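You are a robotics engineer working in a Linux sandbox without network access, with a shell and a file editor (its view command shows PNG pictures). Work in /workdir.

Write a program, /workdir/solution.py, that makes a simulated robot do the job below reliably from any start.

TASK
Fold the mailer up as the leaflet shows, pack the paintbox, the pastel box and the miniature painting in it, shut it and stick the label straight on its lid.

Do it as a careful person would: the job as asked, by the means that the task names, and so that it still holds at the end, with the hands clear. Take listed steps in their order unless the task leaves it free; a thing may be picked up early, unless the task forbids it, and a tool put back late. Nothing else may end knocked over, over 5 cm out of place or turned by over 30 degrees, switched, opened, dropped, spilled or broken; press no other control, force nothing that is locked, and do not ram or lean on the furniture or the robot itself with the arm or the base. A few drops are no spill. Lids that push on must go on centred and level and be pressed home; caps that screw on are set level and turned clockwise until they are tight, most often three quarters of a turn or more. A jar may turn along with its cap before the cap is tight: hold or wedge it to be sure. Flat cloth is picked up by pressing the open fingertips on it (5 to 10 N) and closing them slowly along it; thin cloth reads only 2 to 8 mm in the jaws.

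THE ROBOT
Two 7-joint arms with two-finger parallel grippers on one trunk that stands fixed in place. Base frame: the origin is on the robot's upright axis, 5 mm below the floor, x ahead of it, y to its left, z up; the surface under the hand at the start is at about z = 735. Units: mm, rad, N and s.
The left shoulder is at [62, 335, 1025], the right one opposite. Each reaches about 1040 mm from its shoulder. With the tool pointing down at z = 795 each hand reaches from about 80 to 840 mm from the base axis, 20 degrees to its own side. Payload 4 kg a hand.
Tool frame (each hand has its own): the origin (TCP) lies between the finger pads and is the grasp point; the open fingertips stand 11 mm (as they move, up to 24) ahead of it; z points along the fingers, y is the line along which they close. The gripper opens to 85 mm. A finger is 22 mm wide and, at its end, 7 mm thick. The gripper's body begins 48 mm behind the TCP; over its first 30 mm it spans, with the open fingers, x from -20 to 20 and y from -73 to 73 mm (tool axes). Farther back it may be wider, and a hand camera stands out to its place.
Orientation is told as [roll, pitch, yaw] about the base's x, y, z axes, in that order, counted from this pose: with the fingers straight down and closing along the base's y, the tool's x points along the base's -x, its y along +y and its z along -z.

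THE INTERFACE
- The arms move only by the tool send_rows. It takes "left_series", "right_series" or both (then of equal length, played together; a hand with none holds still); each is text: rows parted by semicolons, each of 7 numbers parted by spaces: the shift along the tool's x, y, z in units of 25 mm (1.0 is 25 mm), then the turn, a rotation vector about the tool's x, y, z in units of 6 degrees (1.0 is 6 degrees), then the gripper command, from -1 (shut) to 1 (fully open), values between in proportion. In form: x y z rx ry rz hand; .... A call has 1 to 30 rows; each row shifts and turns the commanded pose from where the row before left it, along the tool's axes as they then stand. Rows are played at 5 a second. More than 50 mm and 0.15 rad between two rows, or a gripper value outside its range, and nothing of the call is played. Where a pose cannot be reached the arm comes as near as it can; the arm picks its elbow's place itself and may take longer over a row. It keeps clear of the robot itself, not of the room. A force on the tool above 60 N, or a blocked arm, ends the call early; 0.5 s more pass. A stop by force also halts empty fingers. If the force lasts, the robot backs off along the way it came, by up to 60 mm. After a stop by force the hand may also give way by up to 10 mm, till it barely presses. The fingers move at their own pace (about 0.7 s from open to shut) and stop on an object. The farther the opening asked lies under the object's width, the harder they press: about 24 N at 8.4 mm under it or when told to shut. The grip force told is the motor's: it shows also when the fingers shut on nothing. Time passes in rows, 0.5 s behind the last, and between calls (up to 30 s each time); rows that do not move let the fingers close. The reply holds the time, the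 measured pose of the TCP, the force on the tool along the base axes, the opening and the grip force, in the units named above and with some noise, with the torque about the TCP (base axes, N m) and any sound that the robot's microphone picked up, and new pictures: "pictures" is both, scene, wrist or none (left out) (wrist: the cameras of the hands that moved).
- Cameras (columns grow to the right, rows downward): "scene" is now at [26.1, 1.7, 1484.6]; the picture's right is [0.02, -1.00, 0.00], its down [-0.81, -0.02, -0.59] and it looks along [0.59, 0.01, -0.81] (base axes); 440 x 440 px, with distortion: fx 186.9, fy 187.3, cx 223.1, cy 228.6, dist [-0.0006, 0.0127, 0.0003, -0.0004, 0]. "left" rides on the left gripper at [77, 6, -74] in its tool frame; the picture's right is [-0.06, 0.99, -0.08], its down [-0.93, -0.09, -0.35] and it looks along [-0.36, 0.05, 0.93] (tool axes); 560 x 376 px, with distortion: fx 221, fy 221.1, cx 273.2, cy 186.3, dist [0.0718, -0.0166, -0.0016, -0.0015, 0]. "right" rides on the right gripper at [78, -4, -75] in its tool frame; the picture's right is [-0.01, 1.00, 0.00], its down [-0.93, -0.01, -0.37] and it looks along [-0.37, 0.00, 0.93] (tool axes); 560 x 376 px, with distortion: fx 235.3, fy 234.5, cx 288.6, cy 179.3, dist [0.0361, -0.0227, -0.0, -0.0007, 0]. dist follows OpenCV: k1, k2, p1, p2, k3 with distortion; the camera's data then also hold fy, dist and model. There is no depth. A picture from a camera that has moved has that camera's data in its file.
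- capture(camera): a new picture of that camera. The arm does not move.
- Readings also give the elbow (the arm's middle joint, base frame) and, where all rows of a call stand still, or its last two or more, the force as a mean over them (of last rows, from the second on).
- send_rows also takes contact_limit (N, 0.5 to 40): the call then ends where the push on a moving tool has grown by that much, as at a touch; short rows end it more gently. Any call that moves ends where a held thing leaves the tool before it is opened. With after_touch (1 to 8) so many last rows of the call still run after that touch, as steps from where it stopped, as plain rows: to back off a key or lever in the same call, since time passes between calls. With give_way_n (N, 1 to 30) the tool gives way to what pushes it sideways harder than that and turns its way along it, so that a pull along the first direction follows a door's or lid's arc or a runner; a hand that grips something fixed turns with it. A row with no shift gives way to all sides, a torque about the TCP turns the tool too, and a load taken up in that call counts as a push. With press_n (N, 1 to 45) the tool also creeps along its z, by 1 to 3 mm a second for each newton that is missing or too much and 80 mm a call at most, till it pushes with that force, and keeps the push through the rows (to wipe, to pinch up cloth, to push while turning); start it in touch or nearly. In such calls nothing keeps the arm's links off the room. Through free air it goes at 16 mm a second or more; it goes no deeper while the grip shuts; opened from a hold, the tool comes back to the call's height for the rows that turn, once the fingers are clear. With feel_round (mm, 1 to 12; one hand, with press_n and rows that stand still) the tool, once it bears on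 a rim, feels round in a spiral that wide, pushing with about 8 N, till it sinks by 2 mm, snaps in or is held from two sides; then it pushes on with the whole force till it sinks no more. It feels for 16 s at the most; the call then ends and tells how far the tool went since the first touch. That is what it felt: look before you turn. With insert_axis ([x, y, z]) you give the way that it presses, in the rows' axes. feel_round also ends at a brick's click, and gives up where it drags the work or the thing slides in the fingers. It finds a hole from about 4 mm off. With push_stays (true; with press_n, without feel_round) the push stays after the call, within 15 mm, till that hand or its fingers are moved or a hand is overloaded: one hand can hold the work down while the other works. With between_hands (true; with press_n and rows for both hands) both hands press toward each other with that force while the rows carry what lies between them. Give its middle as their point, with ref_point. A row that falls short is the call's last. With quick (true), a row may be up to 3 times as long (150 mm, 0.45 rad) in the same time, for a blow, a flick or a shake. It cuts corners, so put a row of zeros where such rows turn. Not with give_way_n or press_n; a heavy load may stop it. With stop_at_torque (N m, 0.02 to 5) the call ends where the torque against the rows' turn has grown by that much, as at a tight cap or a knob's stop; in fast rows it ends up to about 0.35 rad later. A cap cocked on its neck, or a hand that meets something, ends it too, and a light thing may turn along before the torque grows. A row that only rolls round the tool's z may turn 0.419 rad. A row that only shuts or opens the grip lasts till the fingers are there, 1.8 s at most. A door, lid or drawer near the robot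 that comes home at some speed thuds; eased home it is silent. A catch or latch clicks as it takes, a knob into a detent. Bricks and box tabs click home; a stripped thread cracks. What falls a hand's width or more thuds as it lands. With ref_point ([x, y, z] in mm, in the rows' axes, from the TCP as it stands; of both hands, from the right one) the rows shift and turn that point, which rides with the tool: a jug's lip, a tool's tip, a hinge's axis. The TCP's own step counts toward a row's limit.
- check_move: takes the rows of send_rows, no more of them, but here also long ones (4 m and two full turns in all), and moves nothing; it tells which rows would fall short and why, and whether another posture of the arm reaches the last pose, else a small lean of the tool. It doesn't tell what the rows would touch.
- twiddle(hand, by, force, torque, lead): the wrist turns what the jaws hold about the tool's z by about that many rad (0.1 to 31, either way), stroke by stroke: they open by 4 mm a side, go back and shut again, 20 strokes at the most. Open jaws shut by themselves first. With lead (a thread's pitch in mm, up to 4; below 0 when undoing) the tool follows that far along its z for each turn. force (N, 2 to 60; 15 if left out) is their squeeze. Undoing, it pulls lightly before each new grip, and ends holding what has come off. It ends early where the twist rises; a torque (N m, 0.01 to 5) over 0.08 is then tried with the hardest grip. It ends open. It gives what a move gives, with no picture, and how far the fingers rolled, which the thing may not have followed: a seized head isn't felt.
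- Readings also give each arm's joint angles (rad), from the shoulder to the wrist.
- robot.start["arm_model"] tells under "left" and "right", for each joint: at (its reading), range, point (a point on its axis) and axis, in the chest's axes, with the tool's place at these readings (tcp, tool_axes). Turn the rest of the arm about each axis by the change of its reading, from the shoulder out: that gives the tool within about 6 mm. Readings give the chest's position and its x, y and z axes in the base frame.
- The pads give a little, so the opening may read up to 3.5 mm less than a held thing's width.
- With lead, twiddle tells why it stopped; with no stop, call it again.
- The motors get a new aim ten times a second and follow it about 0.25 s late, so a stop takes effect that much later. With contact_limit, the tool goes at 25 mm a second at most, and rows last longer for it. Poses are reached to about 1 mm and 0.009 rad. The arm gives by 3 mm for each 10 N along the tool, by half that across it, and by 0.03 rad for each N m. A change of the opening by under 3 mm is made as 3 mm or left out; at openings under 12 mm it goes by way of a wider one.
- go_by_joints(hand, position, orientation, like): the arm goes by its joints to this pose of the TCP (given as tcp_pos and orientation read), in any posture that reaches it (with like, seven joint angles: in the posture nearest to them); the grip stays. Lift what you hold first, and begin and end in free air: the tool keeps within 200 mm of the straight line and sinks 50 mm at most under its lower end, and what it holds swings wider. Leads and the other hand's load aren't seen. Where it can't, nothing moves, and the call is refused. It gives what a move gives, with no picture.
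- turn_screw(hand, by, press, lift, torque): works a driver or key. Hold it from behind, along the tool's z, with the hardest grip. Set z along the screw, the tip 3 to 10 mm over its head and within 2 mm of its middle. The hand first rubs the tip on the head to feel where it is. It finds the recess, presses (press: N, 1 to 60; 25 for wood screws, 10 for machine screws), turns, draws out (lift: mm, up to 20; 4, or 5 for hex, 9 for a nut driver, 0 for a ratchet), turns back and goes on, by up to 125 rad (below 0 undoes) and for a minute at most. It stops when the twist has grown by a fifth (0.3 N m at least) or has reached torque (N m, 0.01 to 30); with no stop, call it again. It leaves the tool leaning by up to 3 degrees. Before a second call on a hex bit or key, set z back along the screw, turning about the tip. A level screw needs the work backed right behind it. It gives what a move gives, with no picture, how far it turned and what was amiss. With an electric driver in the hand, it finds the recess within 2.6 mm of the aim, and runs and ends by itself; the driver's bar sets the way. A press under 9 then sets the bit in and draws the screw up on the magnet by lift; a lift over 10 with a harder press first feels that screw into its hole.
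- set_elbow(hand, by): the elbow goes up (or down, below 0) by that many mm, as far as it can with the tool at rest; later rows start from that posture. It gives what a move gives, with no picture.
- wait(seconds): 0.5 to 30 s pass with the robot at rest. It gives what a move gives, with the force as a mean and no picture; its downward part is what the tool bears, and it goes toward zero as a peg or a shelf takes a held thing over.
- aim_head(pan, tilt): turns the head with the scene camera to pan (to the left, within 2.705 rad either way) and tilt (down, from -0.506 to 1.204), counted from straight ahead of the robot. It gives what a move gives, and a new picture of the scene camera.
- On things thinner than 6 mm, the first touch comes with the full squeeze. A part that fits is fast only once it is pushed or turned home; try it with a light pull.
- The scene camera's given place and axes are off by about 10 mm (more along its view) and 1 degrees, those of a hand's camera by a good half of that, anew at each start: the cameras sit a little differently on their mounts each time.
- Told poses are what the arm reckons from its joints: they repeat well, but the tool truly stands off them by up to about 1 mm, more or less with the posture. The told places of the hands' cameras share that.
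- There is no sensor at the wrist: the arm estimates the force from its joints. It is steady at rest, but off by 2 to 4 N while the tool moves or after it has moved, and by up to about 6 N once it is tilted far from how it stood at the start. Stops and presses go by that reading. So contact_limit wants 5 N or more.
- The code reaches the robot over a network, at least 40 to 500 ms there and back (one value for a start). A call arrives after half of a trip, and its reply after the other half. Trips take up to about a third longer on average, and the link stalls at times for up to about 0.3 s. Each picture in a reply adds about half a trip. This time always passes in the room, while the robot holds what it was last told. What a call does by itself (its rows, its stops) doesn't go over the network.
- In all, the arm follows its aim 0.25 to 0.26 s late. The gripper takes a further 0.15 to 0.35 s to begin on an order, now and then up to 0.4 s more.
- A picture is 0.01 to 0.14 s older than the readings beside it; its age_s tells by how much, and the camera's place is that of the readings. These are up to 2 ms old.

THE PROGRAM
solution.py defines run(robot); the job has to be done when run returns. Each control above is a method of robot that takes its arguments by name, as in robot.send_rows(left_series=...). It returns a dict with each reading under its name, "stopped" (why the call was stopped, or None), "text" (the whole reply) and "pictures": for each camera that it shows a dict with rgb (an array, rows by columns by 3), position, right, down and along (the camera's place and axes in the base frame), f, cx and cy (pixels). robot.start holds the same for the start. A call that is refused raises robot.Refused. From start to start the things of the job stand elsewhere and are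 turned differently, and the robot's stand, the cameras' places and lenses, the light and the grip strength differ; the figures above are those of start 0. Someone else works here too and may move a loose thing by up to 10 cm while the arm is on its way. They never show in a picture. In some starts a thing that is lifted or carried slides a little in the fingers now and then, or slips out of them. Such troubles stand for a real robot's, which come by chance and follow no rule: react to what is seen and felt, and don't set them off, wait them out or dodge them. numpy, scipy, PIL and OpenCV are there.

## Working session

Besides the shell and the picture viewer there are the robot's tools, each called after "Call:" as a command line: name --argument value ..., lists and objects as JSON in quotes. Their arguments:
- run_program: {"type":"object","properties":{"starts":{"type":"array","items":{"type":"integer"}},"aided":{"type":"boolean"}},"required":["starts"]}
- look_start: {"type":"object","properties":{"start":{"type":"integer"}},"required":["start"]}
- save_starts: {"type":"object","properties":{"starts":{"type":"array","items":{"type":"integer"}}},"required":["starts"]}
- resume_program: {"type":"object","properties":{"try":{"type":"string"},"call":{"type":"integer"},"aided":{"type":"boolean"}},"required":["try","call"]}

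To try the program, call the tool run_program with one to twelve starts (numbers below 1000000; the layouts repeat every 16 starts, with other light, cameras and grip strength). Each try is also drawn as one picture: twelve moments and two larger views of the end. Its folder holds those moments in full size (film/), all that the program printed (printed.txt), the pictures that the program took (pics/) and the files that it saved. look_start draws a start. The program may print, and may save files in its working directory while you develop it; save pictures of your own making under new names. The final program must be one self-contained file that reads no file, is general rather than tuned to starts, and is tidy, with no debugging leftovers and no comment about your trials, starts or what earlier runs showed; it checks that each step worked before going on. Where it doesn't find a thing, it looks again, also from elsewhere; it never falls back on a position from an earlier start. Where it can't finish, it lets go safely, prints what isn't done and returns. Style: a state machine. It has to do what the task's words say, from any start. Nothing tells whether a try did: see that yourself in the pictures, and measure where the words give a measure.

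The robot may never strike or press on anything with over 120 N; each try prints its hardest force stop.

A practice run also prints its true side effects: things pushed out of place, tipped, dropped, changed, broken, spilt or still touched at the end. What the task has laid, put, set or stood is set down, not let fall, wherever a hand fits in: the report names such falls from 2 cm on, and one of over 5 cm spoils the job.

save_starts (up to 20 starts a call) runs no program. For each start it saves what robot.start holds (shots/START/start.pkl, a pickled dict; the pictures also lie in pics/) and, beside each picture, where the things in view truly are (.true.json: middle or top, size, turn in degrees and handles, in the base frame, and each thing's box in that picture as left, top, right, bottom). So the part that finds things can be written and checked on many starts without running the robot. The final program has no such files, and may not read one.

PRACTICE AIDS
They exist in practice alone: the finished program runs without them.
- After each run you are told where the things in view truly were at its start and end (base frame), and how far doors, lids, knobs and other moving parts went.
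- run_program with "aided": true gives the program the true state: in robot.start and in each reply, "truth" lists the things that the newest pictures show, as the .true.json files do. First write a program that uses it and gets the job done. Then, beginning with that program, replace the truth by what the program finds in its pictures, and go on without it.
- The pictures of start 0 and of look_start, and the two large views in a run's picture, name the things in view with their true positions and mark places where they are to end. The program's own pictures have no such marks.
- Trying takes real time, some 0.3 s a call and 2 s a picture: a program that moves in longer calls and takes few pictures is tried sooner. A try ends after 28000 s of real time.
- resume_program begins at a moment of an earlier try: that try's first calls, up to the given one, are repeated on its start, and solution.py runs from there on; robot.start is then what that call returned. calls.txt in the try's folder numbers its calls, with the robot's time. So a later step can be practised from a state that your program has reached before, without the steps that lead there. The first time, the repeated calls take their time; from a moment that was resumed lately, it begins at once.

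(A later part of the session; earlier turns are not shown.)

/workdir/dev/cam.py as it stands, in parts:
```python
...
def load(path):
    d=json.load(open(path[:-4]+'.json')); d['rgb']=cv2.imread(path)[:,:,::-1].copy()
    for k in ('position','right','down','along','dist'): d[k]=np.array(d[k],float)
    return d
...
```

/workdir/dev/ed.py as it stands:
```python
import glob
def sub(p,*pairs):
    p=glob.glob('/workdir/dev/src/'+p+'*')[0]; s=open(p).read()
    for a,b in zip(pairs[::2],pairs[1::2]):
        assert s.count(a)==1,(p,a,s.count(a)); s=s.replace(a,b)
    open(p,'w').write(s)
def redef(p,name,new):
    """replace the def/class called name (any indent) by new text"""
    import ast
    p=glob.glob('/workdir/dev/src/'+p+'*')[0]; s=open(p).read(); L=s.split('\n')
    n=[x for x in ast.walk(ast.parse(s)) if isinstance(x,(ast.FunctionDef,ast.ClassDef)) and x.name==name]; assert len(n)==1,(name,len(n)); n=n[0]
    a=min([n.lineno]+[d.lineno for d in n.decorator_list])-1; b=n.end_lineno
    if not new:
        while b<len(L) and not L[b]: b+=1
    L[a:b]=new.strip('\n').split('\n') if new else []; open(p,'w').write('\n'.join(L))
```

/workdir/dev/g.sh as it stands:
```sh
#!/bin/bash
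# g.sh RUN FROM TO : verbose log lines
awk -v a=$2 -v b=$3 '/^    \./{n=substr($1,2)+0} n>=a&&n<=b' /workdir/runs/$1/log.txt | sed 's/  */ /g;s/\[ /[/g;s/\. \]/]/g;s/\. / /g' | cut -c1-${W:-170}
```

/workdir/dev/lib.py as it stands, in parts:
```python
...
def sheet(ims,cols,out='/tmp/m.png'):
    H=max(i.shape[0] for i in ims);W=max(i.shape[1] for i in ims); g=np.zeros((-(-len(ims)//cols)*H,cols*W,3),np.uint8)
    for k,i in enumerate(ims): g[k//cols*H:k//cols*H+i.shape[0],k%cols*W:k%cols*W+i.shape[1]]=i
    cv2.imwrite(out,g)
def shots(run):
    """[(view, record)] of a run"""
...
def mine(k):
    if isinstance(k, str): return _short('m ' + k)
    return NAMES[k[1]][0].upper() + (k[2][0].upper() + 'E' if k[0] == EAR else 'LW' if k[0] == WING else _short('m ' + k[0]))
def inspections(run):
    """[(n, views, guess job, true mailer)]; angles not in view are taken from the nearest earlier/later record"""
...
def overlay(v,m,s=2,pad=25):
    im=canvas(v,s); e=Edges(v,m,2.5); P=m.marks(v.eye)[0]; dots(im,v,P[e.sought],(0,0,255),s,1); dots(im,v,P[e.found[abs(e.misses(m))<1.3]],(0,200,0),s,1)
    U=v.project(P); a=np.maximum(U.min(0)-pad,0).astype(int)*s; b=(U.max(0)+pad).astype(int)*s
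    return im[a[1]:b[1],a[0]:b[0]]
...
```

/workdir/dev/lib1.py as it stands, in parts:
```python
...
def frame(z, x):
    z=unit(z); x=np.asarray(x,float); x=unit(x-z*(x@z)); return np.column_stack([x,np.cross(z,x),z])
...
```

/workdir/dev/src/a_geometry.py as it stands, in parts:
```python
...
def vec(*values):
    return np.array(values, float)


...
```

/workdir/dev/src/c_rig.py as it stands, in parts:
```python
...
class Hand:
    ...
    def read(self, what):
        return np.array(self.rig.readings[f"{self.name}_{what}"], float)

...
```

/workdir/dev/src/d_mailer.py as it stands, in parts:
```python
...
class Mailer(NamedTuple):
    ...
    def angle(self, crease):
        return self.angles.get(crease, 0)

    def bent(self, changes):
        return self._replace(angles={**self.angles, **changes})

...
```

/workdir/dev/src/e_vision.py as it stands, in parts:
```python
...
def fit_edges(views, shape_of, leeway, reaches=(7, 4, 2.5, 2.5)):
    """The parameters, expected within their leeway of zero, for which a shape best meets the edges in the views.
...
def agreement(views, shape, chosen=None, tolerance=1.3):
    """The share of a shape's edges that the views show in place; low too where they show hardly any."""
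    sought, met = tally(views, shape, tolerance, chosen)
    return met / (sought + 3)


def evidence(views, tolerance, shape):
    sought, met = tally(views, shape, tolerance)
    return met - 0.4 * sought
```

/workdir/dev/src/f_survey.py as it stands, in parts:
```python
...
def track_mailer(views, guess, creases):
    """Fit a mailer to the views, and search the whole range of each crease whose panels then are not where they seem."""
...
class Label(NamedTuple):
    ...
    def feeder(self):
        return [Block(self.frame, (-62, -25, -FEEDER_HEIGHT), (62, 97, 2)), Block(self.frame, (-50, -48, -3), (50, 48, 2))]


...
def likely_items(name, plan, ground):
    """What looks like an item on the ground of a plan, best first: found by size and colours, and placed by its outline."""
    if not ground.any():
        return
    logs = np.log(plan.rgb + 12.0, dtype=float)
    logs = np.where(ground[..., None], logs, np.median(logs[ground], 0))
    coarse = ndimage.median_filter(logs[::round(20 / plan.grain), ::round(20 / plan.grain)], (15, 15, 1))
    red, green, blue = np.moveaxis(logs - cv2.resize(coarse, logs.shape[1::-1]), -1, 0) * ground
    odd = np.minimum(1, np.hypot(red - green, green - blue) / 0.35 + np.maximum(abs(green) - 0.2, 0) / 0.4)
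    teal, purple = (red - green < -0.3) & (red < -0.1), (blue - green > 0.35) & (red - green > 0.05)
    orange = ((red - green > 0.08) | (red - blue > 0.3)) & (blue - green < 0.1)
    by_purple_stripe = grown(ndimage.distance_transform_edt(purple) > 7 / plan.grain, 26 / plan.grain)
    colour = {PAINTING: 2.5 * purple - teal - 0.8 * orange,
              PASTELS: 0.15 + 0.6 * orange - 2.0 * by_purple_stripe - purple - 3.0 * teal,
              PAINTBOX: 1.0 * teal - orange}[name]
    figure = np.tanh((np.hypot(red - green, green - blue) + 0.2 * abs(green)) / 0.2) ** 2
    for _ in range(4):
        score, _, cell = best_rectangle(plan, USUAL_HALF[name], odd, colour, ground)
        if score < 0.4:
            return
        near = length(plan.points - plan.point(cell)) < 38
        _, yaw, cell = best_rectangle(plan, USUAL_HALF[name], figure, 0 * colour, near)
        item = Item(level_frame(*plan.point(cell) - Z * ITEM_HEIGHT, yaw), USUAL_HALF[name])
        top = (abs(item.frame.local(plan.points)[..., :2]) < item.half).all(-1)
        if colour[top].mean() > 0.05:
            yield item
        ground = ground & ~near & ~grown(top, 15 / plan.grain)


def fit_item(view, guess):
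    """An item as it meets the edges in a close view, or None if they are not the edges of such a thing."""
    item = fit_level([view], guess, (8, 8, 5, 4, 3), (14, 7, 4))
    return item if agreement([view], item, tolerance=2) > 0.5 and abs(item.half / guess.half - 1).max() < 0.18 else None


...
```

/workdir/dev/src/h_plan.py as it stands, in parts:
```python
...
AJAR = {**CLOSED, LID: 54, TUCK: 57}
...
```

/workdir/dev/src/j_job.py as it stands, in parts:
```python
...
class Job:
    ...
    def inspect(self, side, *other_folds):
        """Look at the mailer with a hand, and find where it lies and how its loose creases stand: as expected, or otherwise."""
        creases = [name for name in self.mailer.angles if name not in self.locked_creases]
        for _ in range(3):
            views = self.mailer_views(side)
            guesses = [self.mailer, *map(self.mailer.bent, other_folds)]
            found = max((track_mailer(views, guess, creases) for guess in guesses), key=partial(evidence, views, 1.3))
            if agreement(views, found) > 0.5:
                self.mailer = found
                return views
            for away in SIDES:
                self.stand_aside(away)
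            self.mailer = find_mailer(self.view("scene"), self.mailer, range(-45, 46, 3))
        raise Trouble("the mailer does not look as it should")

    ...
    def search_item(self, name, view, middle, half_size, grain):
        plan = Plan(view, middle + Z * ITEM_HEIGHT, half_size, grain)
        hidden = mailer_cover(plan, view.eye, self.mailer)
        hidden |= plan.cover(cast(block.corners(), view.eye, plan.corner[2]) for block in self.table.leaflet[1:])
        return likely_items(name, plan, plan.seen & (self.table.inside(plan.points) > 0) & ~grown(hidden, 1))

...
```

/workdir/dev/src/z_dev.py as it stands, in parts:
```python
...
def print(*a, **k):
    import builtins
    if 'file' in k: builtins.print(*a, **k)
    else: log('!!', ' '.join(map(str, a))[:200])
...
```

```bash
cd /workdir && cat > /tmp/a.py <<'E'
exec(open('/workdir/dev/lib.py').read())
I=inspections('082_start142')
ims=[]
for n,views,job,true in I:
    if n in (837,845,867,897):
        g=job['mailer']; cr=[c for c in g.angles if c not in job['locked_creases']]
        f=max((track_mailer(views,q,cr) for q in (g,g.bent(AJAR))),key=partial(evidence,views,1.3))
        print(n,agreement(views,f),f.frame.o,f.frame.yaw,true.frame.o,true.frame.yaw,{mine(k):round(f.angle(k)) for k in cr}, agreement(views,g._replace(frame=true.frame).bent(true.angles)))
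        ims+= [cv2.resize(overlay(v,f,2),(440,380)) for v in views]
sheet(ims,4)
E
python3 /tmp/a.py; cat dev/src/e_vision.py
```

```text
837 0.528957528957529 [507.7  62.4 729.1] -73.11688548339556 [508.   62.  729.1] -73.0 {'FW': 90, 'BW': 91, 'L': 90, 'RLW': 95, 'LLW': 91, 'TF': 90} 0.4989816700610998
845 0.793040293040293 [508.4  61.8 729.1] -73.15338830427805 [508.   62.  729.1] -73.0 {'FW': 90, 'BW': 91, 'L': 84, 'RLW': 90, 'LLW': 76, 'TF': 91} 0.8142292490118577
867 0.5686653771760155 [508.3  61.7 729.1] -73.09430818669676 [508.   62.  729.1] -73.0 {'FW': 90, 'BW': 91, 'L': 90, 'RLW': 95, 'LLW': 78, 'TF': 90} 0.47184466019417476
897 0.862934362934363 [507.8  62.4 729.1] -73.00631634483848 [508.   63.  729.1] -73.0 {'FW': 90, 'BW': 91, 'L': 94, 'RLW': 95, 'LLW': 78, 'TF': 90} 0.8585271317829457
# ---------------------------------------------------------------- cameras and edges

class View:
    """A picture, with the lens and place of its camera and the arms that stand in its way."""

    def __init__(self, picture, mount, arm_centres, arm_radii):
        self.rgb = np.asarray(picture["rgb"], np.float32)
        self.smooth = cv2.GaussianBlur(self.rgb, (0, 0), 0.6)
        axes = np.column_stack([picture[name] for name in ("right", "down", "along")])
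        self.told = Frame(vec(*picture["position"]), Rotation.from_matrix(axes).as_matrix())
        self.told_focal = vec(picture["f"], picture.get("fy", picture["f"]))
        self.middle = vec(picture["cx"], picture["cy"])
        self.distortion = picture.get("dist", np.zeros(5))
        self.arms = arm_centres, arm_radii
        self.play = np.zeros(3)
        self.mount(mount)

    def mount(self, error):
        """Allow for how the camera differs from its data: a shift and a turn in its own axes, and per cent of focal length."""
        self.frame = self.told.times(Frame(error[:3], Rotation.from_rotvec(error[3:6], degrees=True).as_matrix()))
        self.focal = self.told_focal * (1 + error[6] / 100)
        self.eye = self.frame.o

    def project(self, points):
        local = self.frame.local(points) @ (np.eye(3) + np.cross(np.eye(3), np.radians(self.play)))
        x, y = np.moveaxis(np.clip(local[..., :2] / np.maximum(local[..., 2:], 1), -1.6, 1.6), -1, 0)
        k1, k2, p1, p2, k3 = self.distortion
        r = x * x + y * y
        gain = 1 + r * (k1 + r * (k2 + r * k3))
        pixels = np.stack([x * gain + 2 * p1 * x * y + p2 * (r + 2 * x * x), y * gain + p1 * (r + 2 * y * y) + 2 * p2 * x * y], -1)
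        return np.where(r[..., None] < 2.5, pixels * self.focal + self.middle, -1000)

    def shows(self, points):
        pixels = self.project(points)
        seen = ((pixels > 3) & (pixels < vec(*self.rgb.shape[1::-1]) - 4)).all(-1)
        rays, ranges = unit(points - self.eye), length(points - self.eye)
        for centre, radius in zip(self.arms[0] - self.eye, self.arms[1] + 3):
            if length(centre) > radius + 12:
                along = rays @ centre
                seen &= (along < 0) | (along > ranges) | (centre @ centre - along ** 2 > radius ** 2)
        return seen

    def colours(self, pixels):
        """The colours at a two-dimensional array of pixels."""
        if not pixels.size:
            return np.zeros((*pixels.shape[:-1], 3))
        return cv2.remap(self.smooth, pixels.astype(np.float32), None, cv2.INTER_LINEAR, borderMode=cv2.BORDER_REPLICATE)

    def across(self, points, normals, tangents):
        """The pixels of edge points, and the directions in the picture that lead out over the edge."""
        pixels = self.project(points)
        ways = unit((self.project(points + tangents) - pixels)[:, ::-1] * (1, -1) + 1e-9)
        return pixels, ways * np.sign(((self.project(points + normals) - pixels) * ways).sum(1, keepdims=True))

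    def nearest_edges(self, pixels, ways, reach, of_white):
        """How far along each way white ends, or else the ground's colour begins, and whether that is clear."""
        offsets = np.arange(-reach - 1, reach + 1.1, 0.5)
        lines = pixels[:, None] + ways[:, None] * offsets[:, None]
        profile = sum(self.colours(lines + ways[:, None, ::-1] * (aside, -aside)) for aside in (-1, 0, 1)) / 3
        if of_white or not len(profile):
            profile = whiteness(profile)
        else:
            ratios = np.log((profile + 12) / (np.median(profile[:, -1], 0) + 12))
            contrast = length(ratios - 0.7 * ratios.mean(-1, keepdims=True))
            profile = 35 * np.tanh(contrast / np.clip(0.8 * np.median(contrast[:, 0]), 0.1, 0.3)) ** 2
        steps, least = profile[:, :-3] - profile[:, 3:], np.maximum(5, 0.11 * profile.max(1))
        offsets = offsets[:-3] + 0.75
        best = 1 + (steps * np.exp(-0.7 * (offsets / reach) ** 2))[:, 1:-1].argmax(1)
        before, peak, after = (steps[np.arange(len(steps)), best + k] for k in (-1, 0, 1))
        is_edge = (peak >= np.maximum(before, after)) & (peak > least)
        return offsets[best] + 0.25 * (after - before) / np.maximum(2 * peak - before - after, 1e-6), is_edge


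def whiteness(rgb):
    """High on card and paper, and about nothing on the table, the fingers and the card's cut edges."""
    return rgb[..., 2] - 0.4 * rgb[..., 0]


class Plan:
    """A picture laid out on a level plane, with rows along y and columns along x of the base frame."""

    def __init__(self, view, middle, half_size, grain):
        self.grain, self.corner = grain, middle - vec(*half_size, 0)
        self.points = self.point(np.stack(np.meshgrid(*(np.arange(2 * half / grain) for half in half_size)), -1))
        self.rgb = cv2.remap(view.rgb, view.project(self.points).astype(np.float32), None, cv2.INTER_LINEAR)
        self.seen = view.shows(self.points)

    def point(self, cells):
        return self.corner + np.asarray(cells, float) @ np.eye(3)[:2] * self.grain

    def cells(self, points):
        return ((points - self.corner)[..., :2] / self.grain).round().astype(np.int32)

    def cover(self, outlines):
        mask = np.zeros(self.seen.shape, np.uint8)
        for outline in outlines:
            cv2.fillConvexPoly(mask, cv2.convexHull(self.cells(outline)), 1)
        return mask > 0


def cast(points, eye, height):
    """Where points seem to lie on a level plane; those above the eye seem to lie far out."""
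    return eye + (points - eye) * (height - eye[2]) / np.minimum(points[..., 2:] - eye[2], -10)


class Edges:
    """The edges that a picture shows near the marks of a shape."""

    def __init__(self, view, shape, reach):
        marks = shape.marks(view.eye)
        self.view = view
        self.sought = np.flatnonzero(shape.telling(view.eye) & view.shows(marks[0]))
        pixels, ways = view.across(*(part[self.sought] for part in marks))
        offsets, is_edge = view.nearest_edges(pixels, ways, reach, shape.is_white)
        self.found, self.ways = self.sought[is_edge], ways[is_edge]
        self.pixels = (pixels + ways * offsets[:, None])[is_edge]

    def misses(self, shape):
        return ((self.view.project(shape.marks(self.view.eye)[0][self.found]) - self.pixels) * self.ways).sum(1)


def fit_edges(views, shape_of, leeway, reaches=(7, 4, 2.5, 2.5)):
    """The parameters, expected within their leeway of zero, for which a shape best meets the edges in the views.
    Each view may also turn a little, by the play in the arm's joints."""
    def arranged(values):
        for view, play in zip(views, values[len(leeway):].reshape(-1, 3)):
            view.play = play.copy()
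        return shape_of(values[:len(leeway)])

    def residuals(values, edges, tolerance):
        shape = arranged(values)
        misses = np.concatenate([seen.misses(shape) for seen in edges])
        return np.append(np.sign(misses) * np.sqrt(np.log1p((misses / tolerance) ** 2)), values / scale)

    scale = np.append(leeway, [0.08] * 3 * len(views))
    values = np.zeros(len(scale))
    for reach in reaches:
        shape = arranged(values)
        edges = [Edges(view, shape, reach) for view in views]
        values = least_squares(residuals, values, x_scale=scale, max_nfev=12, xtol=1e-3, ftol=1e-4, args=(edges, reach / 4)).x
    arranged(values)
    return values[:len(leeway)]


def tally(views, shape, tolerance, chosen=None):
    """How many of a shape's marks the views should show as edges, and how many of them they show in place."""
    sought = met = 0
    for edges in (Edges(view, shape, tolerance + 1.2) for view in views):
        sought += len(edges.sought) if chosen is None else chosen[edges.sought].sum()
        met += ((abs(edges.misses(shape)) < tolerance) & (chosen is None or chosen[edges.found])).sum()
    return sought, met


def agreement(views, shape, chosen=None, tolerance=1.3):
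    """The share of a shape's edges that the views show in place; low too where they show hardly any."""
    sought, met = tally(views, shape, tolerance, chosen)
    return met / (sought + 3)


def evidence(views, tolerance, shape):
    sought, met = tally(views, shape, tolerance)
    return met - 0.4 * sought
```

View /tmp/m.png

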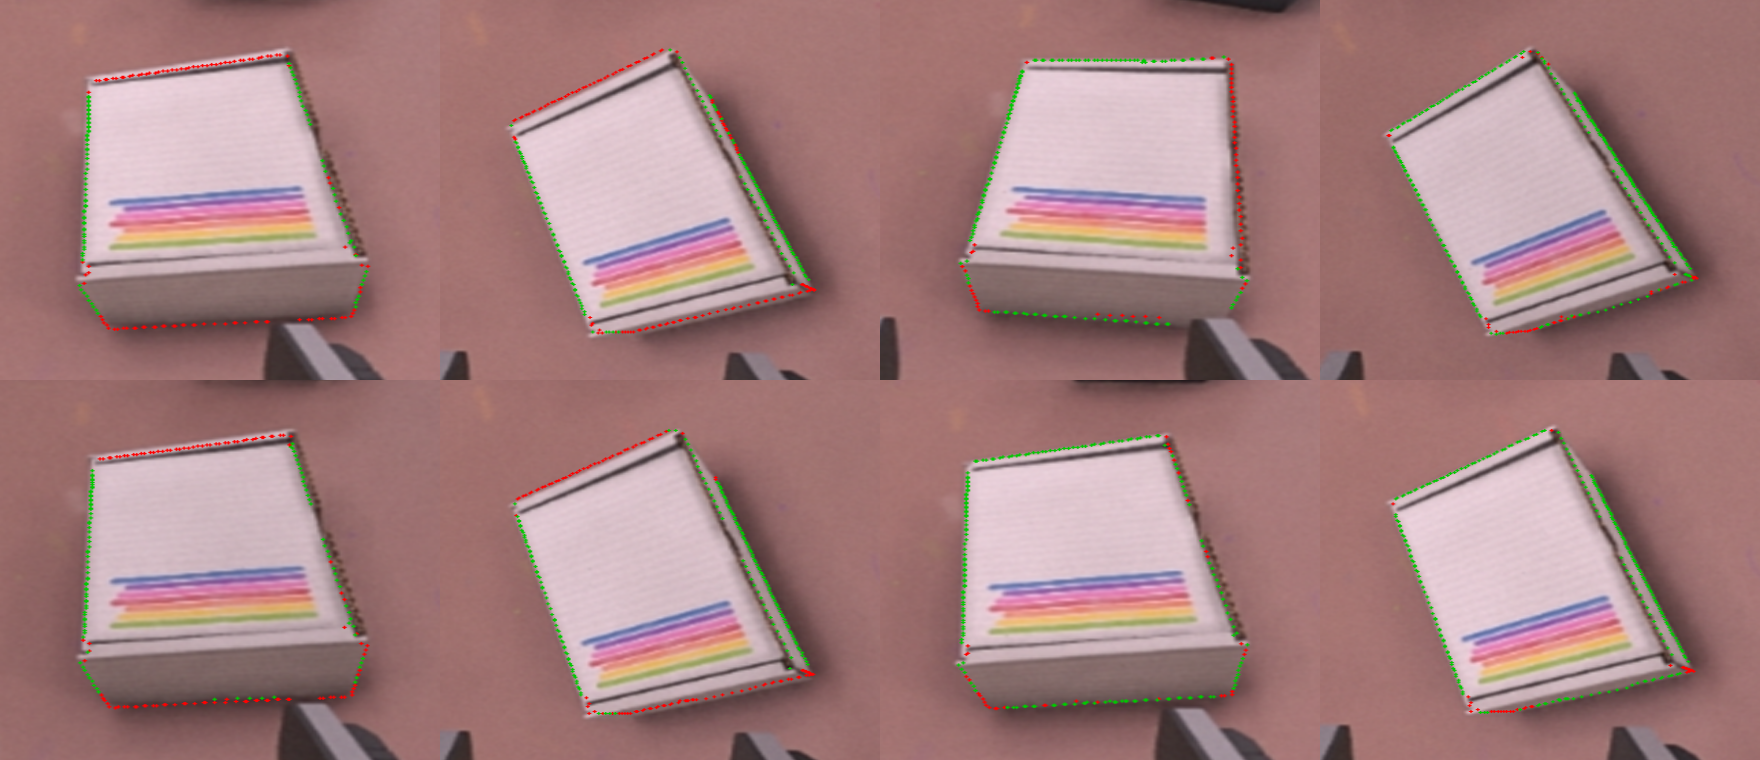

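```bash
cd /workdir && dev/g.sh 082_start142 828 838; dev/g.sh 082_start142 859 868; dev/g.sh 082_start142 889 898; cat > /tmp/a.py <<'E'
exec(open('/workdir/dev/lib.py').read())
np.set_printoptions(precision=3)
for v,r in shots('082_start142'):
    if 825<r['n']<900:
        p=json.load(open(r['file'][:-4]+'.json')); print(r['n'],r['camera'],p['position'],p['along'],p.get('age_s'),r['readings'][r['camera']+'_joint angles'])
E
python3 /tmp/a.py; cat dev/src/c_rig.py
```

```text
 .828 t1881 w shut:2320
 .829 t1884 s shut:2321 l[-41.4 -36 108.4] F[0 3 0] g58.1 s0.93
 .830 t1885 s withdraw:1774 l[-41.1 -34.5 108.4] F[0 2 2] g58.1 s0.93
 .831 t1887 s withdraw:1777 l[-41 -28.4 178.2] F[2 2 1] g58.1 s0.76
 .832 t1890 s reach:1760 l[-193.4 14.3 186.1] F[-1 3 -1] g58.1 s0.36
 .833 t1891 w look:1831
 .835 t1894 s reach:1760 l[-136.9 -30.3 253.4] F[0 2 -2] g58.1 s0.31
 .836 t1896 w look:1831
 I a0.51 #837 [508 62.] -73.1 err[0.5 0.1 0.4] 0.1 tilt0 BW=91(91) FW=90(89) L=90(91) LLW=91(93) RLW=95 TF=90(88) min[-2 -7 12] y90 t0 pas[0 -5 27] y89 t0 pai[-3 -11 42] 
!! Trouble while shutting the lid: the lid is not down
 .838 t1911 g stand_aside:1784 l[-483.3 11.8 181.3] F[0 1 0] g58.1 s0.58
 .859 t1967 s withdraw:1774 l[-42.4 -37.9 108.7] F[2 2 0] g58.1 s0.90
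 .860 t1969 s withdraw:1777 l[-43.5 -29.8 178.9] F[2 4 1] g58.1 s0.90
 .861 t1972 s reach:1760 l[-193.1 16.7 185.3] F[-1 3 -2] g58.1 s0.36
 .862 t1973 w look:1831
 .864 t1978 g reach:1760 l[-134.3 -30.8 252.9] F[-1 2 -3] g58.1 s0.29
 .865 t1979 s reach:1760 l[-134.4 -30.7 252.9] F[1 3 -5] g58.1 s0.28
 .866 t1980 w look:1831
 I a0.57 #867 [508 62.] -73.1 err[-0.4 -0.2 0.4] 0.1 tilt0 BW=91(91) FW=90(89) L=90(91) LLW=78(93) RLW=95 TF=90(88) min[-2 -7 12] y90 t0 pas[-1 -5 27] y89 t0 pai[-4 -12 4
!! Trouble while shutting the lid: the lid is not down
 .868 t1994 g stand_aside:1784 l[-464.2 21.3 201.3] F[-1 2 0] g58.1 s0.57
 .889 t2049 s withdraw:1774 l[-42.6 -37.8 107.3] F[0 2 1] g58.1 s0.90
 .890 t2050 s withdraw:1777 l[-42.6 -30.3 177.6] F[2 2 0] g58.1 s0.89
 .891 t2053 s reach:1760 l[-192.3 17.4 185.1] F[0 3 -2] g58.1 s0.36
 .892 t2055 w look:1831
 .894 t2060 g reach:1760 l[-134.6 -30 252.8] F[0 2 -1] g58.1 s0.29
 .895 t2061 s reach:1760 l[-133.7 -30.4 253.8] F[0 2 -4] g58.1 s0.29
 .896 t2062 w look:1831
 I a0.87 #897 [508 62.] -73.0 err[-0.5 0.3 0.4] 0.0 tilt0 BW=91(91) FW=90(89) L=93(91) LLW=78(93) RLW=95 TF=90(88) min[-2 -7 12] y90 t0 pas[0 -6 27] y89 t0 pai[-3 -11 42]
== PEEL #897 t2062 cpu218
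 .898 t2075 g stand_aside:1784 l[-472.2 17.9 193] F[0 2 0] g58.1 s0.57
834 left [437.1, 281.5, 1029.7] [0.365, -0.4708, -0.8032] 0.018 [-1.346, 1.267, -1.492, 2.169, 0.649, 0.459, 1.094]
837 left [388.5, 164.5, 1090.6] [0.4942, -0.1133, -0.8619] 0.03 [-1.23, 0.637, -1.705, 2.225, 0.663, 0.443, 0.888]
842 left [436.1, 282.0, 1029.0] [0.3278, -0.4736, -0.8176] 0.038 [-0.894, 0.599, -0.466, 2.26, -1.213, 0.815, 2.754]
845 left [385.0, 163.3, 1090.8] [0.5042, -0.1127, -0.8561] 0.044 [-0.611, 0.073, -0.585, 2.208, -0.883, 0.646, 2.503]
849 left [435.9, 280.0, 1029.8] [0.4235, -0.4963, -0.7579] 0.033 [-1.052, 0.834, -0.998, 1.89, -0.346, 0.766, 2.646]
852 left [385.8, 160.8, 1092.5] [0.5472, -0.1607, -0.8214] 0.017 [-0.794, 0.262, -1.038, 1.936, -0.225, 0.737, 2.367]
863 left [436.3, 282.8, 1029.1] [0.3518, -0.4806, -0.8032] 0.029 [-1.264, 0.932, -1.121, 2.168, -0.482, 0.449, 2.206]
867 left [384.3, 161.7, 1090.4] [0.494, -0.107, -0.8628] 0.047 [-1.281, 0.503, -1.641, 2.248, 0.3, 0.353, 1.218]
872 left [434.3, 280.6, 1028.7] [0.3275, -0.476, -0.8163] 0.021 [-0.937, 0.614, -0.525, 2.269, -1.206, 0.778, 2.745]
875 left [384.1, 162.3, 1091.4] [0.5057, -0.1156, -0.8549] 0.013 [-0.667, 0.075, -0.644, 2.211, -0.888, 0.641, 2.503]
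879 left [436.6, 280.6, 1030.1] [0.4247, -0.4957, -0.7576] 0.021 [-1.096, 0.899, -1.103, 1.887, -0.204, 0.738, 2.512]
882 left [385.2, 160.7, 1091.8] [0.5451, -0.163, -0.8223] 0.041 [-0.871, 0.314, -1.166, 1.936, -0.119, 0.723, 2.267]
893 left [436.3, 281.7, 1029.1] [0.3526, -0.4755, -0.806] 0.044 [-1.281, 0.974, -1.18, 2.166, -0.328, 0.421, 2.059]
897 left [384.1, 161.2, 1091.1] [0.4947, -0.1088, -0.8622] 0.032 [-1.265, 0.546, -1.67, 2.241, 0.443, 0.38, 1.086]
# ---------------------------------------------------------------- the robot

TOOL_DOWN = np.diag([-1.0, 1.0, -1.0])
NAMES = {RIGHT: "right", LEFT: "left"}
BODY_PARTS = [((-130, -480, -1000), (160, 480, -285)), ((-110, -50, -285), (-10, 50, 420)), ((-120, -110, 400), (70, 110, 560))]


class Rig:
    """The robot: plays paths given in the base frame, and keeps the newest readings."""

    def __init__(self, robot):
        self.robot = robot
        self.readings = dict(robot.start)
        self.clicks = 0
        self.chest = Frame(vec(*robot.start["chest position"]), np.array(robot.start["chest axes"]).T)
        self.hands = {side: Hand(self, side) for side in SIDES}

    def call(self, control, **arguments):
        try:
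            reply = getattr(self.robot, control)(**arguments)
        except self.robot.Refused as refusal:
            raise Trouble(f"{control} was refused: {refusal}") from None
        self.readings.update(reply)
        self.clicks += reply["text"].count("click")
        return reply

    def wait(self, seconds):
        self.call("wait", seconds=seconds)

    def picture(self, camera):
        return self.call("capture", camera=camera)["pictures"][camera]

    def play(self, paths, stride=45, swing=0.14, settle=0, **limits):
        """Move hands together along equally long paths, by at most a stride and a swing for each row."""
        rows = {hand: [] for hand in paths}
        for stage in zip(*(pairwise([hand.aim, *path]) for hand, path in paths.items())):
            steps = max(steps_between(a, b, stride, swing) for a, b in stage)
            for hand, (a, b) in zip(paths, stage):
                rows[hand] += between(a, b, steps)
        rows = {hand: poses + poses[-1:] * settle for hand, poses in rows.items()}
        while any(rows.values()):
            series = {f"{hand.name}_series": ";".join(self.row(a, b) for a, b in pairwise([hand.aim, *poses[:30]]))
                      for hand, poses in rows.items()}
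            reply = self.call("send_rows", **series, **limits)
            if reply["stopped"] or "out of reach" in reply["text"]:
                return self.resume(reply, rows, stride, swing)
            for hand, poses in rows.items():
                hand.aim, rows[hand] = poses[:30][-1], poses[30:]

    def resume(self, reply, rows, stride, swing):
        """Go on after a stop that only tells of card leaving the fingers; any other stop is a trouble."""
        reason = reply["stopped"] or "a pose is out of reach"
        if "held thing left" not in reason or any(len(hand.load) for hand in rows):
            for hand in self.hands.values() if reply["stopped"] else rows:
                hand.synchronise()
            raise Trouble(reason)
        played = int(reason.split("row ")[1].split()[0].strip(":")) - 1
        left = len(next(iter(rows.values()))) - played
        rest = {hand: rows[hand][played:] if hand in rows else [hand.aim] * left for hand in self.hands.values()}
        for hand in rest:
            hand.synchronise()
        self.play(rest, stride * 1.05, swing * 1.03)

    @staticmethod
    def row(a, b):
        values = (*(b.p - a.p) @ a.R / 25, *np.degrees(rotation_vector(a.R.T @ b.R)) / 6, np.clip(b.g / 42.5 - 1, -1, 1))
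        return " ".join(f"{value:.6f}" for value in values)


class Hand:
    """One arm with its gripper. Its aim is the commanded pose, from which it lags under a load."""

    def __init__(self, rig, side):
        self.rig, self.side, self.name = rig, side, NAMES[side]
        self.arm = Arm(rig.readings["arm_model"][self.name], rig.chest, side)
        self.body = [Block(rig.chest, low, high) for low, high in BODY_PARTS]
        self.body += [Block(rig.chest, (10, y - 52, -285), (114, y + 52, top)) for y, top in ((-side * 335, -90), (side * 335, 120))]
        self.aim = self.pose
        self.load = NO_LOAD

    def read(self, what):
        return np.array(self.rig.readings[f"{self.name}_{what}"], float)

    @property
    def pose(self):
        R = Rotation.from_euler("xyz", self.read("orientation")).as_matrix() @ TOOL_DOWN
        return Pose(self.read("tcp_pos"), R, float(np.clip(self.read("opening"), 0, 85)))

    @property
    def joints(self):
        return self.read("joint angles")

    def tool_balls(self):
        return np.vstack([hand_balls(self.pose.g), self.load])

    def balls(self):
        centres, radii = self.arm.balls(self.joints[None], self.tool_balls())
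        return centres[0], radii

    def around(self, blocks):
        return Surroundings(self.body + blocks, *self.rig.hands[-self.side].balls())

    def synchronise(self):
        self.aim = self.pose.opened(self.aim.g)

    def move(self, path, **pace):
        self.rig.play({self: path}, **pace)

    def grip(self, opening):
        """Drive the fingers to an opening, and tell the one that they reach."""
        self.move([self.aim.opened(opening)], settle=4)
        return self.pose.g

    def clasp(self, widest, narrowest):
        """Close the fingers step by step until they press lightly, and tell whether they do."""
        for opening in np.arange(widest, narrowest, -3.2):
            self.grip(opening)
            if self.read("gripper_force") > 6:
                return True
        return False

    @property
    def is_empty(self):
        return self.read("gripper_force") < 1.5 or self.pose.g < 0.15

    def lead(self, force):
        """How far the aim has to lead the tool for it to push with a force."""
        return self.arm.compliance(self.joints) @ force

    def pressing(self, path, force):
        """The aims with which the tool follows a close-set path while it pushes with a force."""
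        q, aims = self.joints[None], []
        for pose in path:
            q = self.arm.solve(q, pose, 3)[0]
            aims.append(pose.moved(self.arm.compliance(q[0]) @ force))
        return aims

    def push(self):
        """The force with which the tool pushes, from how far it lags."""
        return np.linalg.solve(self.arm.compliance(self.joints), self.aim.p - self.pose.p)

    def press(self, force):
        """Push down with a force on what the tool rests against."""
        self.move([self.aim._replace(p=self.pose.p + self.lead(-force * Z))], stride=3, settle=2)

    def relax(self):
        self.move([self.pose.opened(self.aim.g)], stride=8)

    def feel(self, direction, reach):
        """Step in a direction until the tool is held up, and return the pose of the first touch."""
        self.synchronise()
        start = self.aim
        for distance in np.arange(2.5, reach + 2.5, 2.5):
            self.move([start.moved(direction * distance)], settle=1)
            travel = (self.pose.p - start.p) @ direction
            if distance - travel > 1.5:
                return start.moved(direction * travel)
        raise Missing("the finger met nothing where it should have")

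    def bear(self, pose, limit, rounds=7):
        """Push on toward a pose against a springy load, with no more than a limit of force."""
        self.move([pose], stride=5)
        for _ in range(rounds):
            lead = self.aim.p - pose.p + 0.7 * (pose.p - self.pose.p)
            force = length(np.linalg.solve(self.arm.compliance(self.joints), lead))
            self.move([pose.moved(lead * limit / max(force, limit))], stride=4, settle=3)

    def best_ease(self, path, blocks):
        return self.arm.options(filled_in(path, 60, 0.25), self.joints, Surroundings(self.body + blocks))[1].max(initial=-9)

    def merit(self, path, blocks):
        """How well a path suits the arm and keeps clear of some blocks."""
        return min(self.best_ease(path, blocks), 0.3 + clearance(*swept_balls(path), blocks + self.body).min() / 50)

    def easiest(self, paths, blocks):
        """The path with the most merit, with a liking for the earlier ones."""
        best = (-np.inf, 0)
        for k, path in enumerate(paths):
            if best[0] < 1 - 0.1 * k:
                best = max(best, (self.merit(path, blocks) - 0.1 * k, k))
        return paths[best[1]]

    def reach(self, path, blocks, other_stays=True):
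        """Go through free air to the first pose of a path, in a posture that suits all of it."""
        around, rows = self.around(blocks), filled_in(path)
        later = around if other_stays else Surroundings(around.blocks)
        straight = filled_in([self.aim.opened(self.pose.g), path[0]])
        gaps = around.gaps(*swept_balls(straight, self.load))
        is_free = (gaps >= np.minimum(np.minimum(gaps[0], gaps[-1]) - 3, Router.MARGIN)).all()
        direct = self.arm.ease(self.joints[None], straight + rows, later)[0] if is_free else -np.inf
        if direct < (0.15 if len(self.load) else 0.7):
            postures, ease = self.arm.options(rows, self.joints, later)
            ease = np.minimum(ease, self.arm.ease(postures, [], around)) if len(postures) else ease
            merit = ease - 0.1 - 0.08 * abs(postures - self.joints).max(1)
            for k in np.argsort(-merit)[:4]:
                if ease[k] > -0.1 and merit[k] > direct and self.travel(postures[k], around):
                    break
            else:
                if direct < -0.1:
                    raise Trouble(f"the {self.name} arm has no free way to where it is needed")
        self.move(path[:1], stride=30 if len(self.load) else 45, settle=1)
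        self.synchronise()

    def stand_aside(self, blocks):
        """Take the whole arm out of the head camera's view and the other arm's way."""
        pose = Pose(vec(170, -self.side * 670, 1060), tool_axes(-Z, turn(Z, self.side * 40) @ X), self.aim.g)
        if length(self.pose.p - pose.p) > 20:
            postures = self.arm.postures(pose, vec(self.side * 1.2, 0, 0, 1.7, 0, 1.4, self.side * 2))
            if not self.travel(postures[abs(postures[:, [2, 4]]).sum(1).argmin()], self.around(blocks)):
                self.reach([pose], blocks)

    def travel(self, goal, around):
        router = Router(self.arm, self.tool_balls(), around, self.joints, goal)
        way = router.search()
        if way is None:
            return False
        for q in [q for a, b in pairwise([self.joints, *way]) for q in router.legs(a, b)]:
            (tcp,), (R,), _, _ = self.arm.forward(q[None])
            orientation = Rotation.from_matrix(R @ TOOL_DOWN).as_euler("xyz")
            try:
                reply = self.rig.call("go_by_joints", hand=self.name, position=tcp.tolist(), orientation=orientation.tolist(),
                                      like=q.tolist())
            except Trouble:
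                if abs(q - self.joints).max() < 0.5:
                    raise
                return self.travel((q + self.joints) / 2, around) and self.travel(goal, around)
            for hand in self.rig.hands.values() if reply["stopped"] else [self]:
                hand.synchronise()
            if reply["stopped"]:
                raise Trouble(reply["stopped"])
        return True
```

```bash
cd /workdir && cat > /tmp/a.py <<'E'
exec(open('/workdir/dev/lib.py').read())
np.set_printoptions(precision=2)
I=inspections('082_start142')
for n,views,job,true in I:
    if n in (837,845,867,897):
        g=job['mailer']; cr=[c for c in g.angles if c not in job['locked_creases']]
        for q in (g,g.bent(AJAR)):
            f=track_mailer(views,q,cr)
            print(n,round(agreement(views,f),2),round(evidence(views,1.3,f)),[v.play for v in views],{mine(k):round(f.angle(k)) for k in cr})
E
python3 /tmp/a.py
```

```text
837 0.88 251 [array([-0.04,  0.1 ,  0.03]), array([-0.01,  0.06, -0.01])] {'FW': 90, 'BW': 91, 'L': 90, 'RLW': 95, 'LLW': 91, 'TF': 90}
837 0.58 91 [array([ 0.44,  0.01, -0.06]), array([-0.51,  0.15,  0.08])] {'FW': 90, 'BW': 91, 'L': 59, 'RLW': 19, 'LLW': 90, 'TF': 51}
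845 0.84 211 [array([-0.15,  0.13,  0.05]), array([-0.04,  0.04, -0.  ])] {'FW': 90, 'BW': 91, 'L': 89, 'RLW': 95, 'LLW': 91, 'TF': 90}
845 0.79 216 [array([-0.12,  0.06,  0.03]), array([-0.06,  0.01,  0.02])] {'FW': 90, 'BW': 91, 'L': 84, 'RLW': 90, 'LLW': 76, 'TF': 91}
867 0.87 242 [array([-0.09,  0.11,  0.03]), array([ 0.  , -0.02, -0.02])] {'FW': 90, 'BW': 91, 'L': 90, 'RLW': 95, 'LLW': 78, 'TF': 90}
867 0.54 69 [array([ 0.33,  0.04, -0.05]), array([-0.36,  0.04,  0.06])] {'FW': 90, 'BW': 91, 'L': 58, 'RLW': 90, 'LLW': 90, 'TF': 53}
897 0.87 245 [array([-0.09,  0.11,  0.03]), array([-0.  ,  0.02, -0.  ])] {'FW': 90, 'BW': 91, 'L': 94, 'RLW': 95, 'LLW': 78, 'TF': 90}
897 0.37 -18 [array([-0.1 ,  0.04,  0.02]), array([-0.02, -0.  ,  0.01])] {'FW': 89, 'BW': 91, 'L': 85, 'RLW': 90, 'LLW': 90, 'TF': 108}
```

```bash
cd /workdir && cat > /tmp/e.py <<'E'
exec(open('/workdir/dev/ed.py').read())
sub('e_','''def tally(views''','''def suit_play(views, shape):
    """Turn the views within their play to suit a shape again, after others have been fitted to them."""
    fit_edges(views, lambda _: shape, vec(), (4, 2.5))


def tally(views''')
sub('j_','''key=partial(evidence, views, 1.3))
            if agreement(views, found) > 0.5:
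                self.mailer''','''key=partial(evidence, views, 1.3))
            suit_play(views, found)
            if agreement(views, found) > 0.5:
                self.mailer''',
'''for block in self.table.leaflet[1:])''','''for block in self.table.leaflet[1:] + self.label.feeder())''')
sub('f_','(8, 8, 5, 4, 3), (14, 7, 4))','(8, 8, 5, 2, 1), (14, 7, 4))',
'tolerance=2) > 0.5 and','tolerance=2) > 0.56 and',
'PASTELS: 0.15 + 0.6 * orange','PASTELS: 0.15 * np.sign(red + 0.1) + 0.6 * orange')
E
python3 /tmp/e.py; grep -n "def vec" -A3 dev/src/a_geometry.py; (python3 dev/titems.py hand > /tmp/h.txt & python3 dev/titems.py scene > /tmp/s.txt; wait); cat /tmp/h.txt /tmp/s.txt
```

```text
37:def vec(*values):
38-    return np.array(values, float)
39-
40-
060_start70 725 left pastel box NONE 0.48
065_start81 701 left paintbox NONE 0.5
066_start88 666 left paintbox NONE 0.12
067_start113 86 left paintbox NONE 0.44
075_start127 610 left miniature painting NONE 1.0
075_start127 627 left miniature painting NONE 1.0
082_start131 62 left paintbox NONE 0.48
355 [0.5 0.6 0.3 0.9 0.7 1.8 1.8 0.7 2.3 2. ]
235 [ 6.1  3.9  4.   4.   2.  21.8 13.1 88.3  8.   3. ]
```

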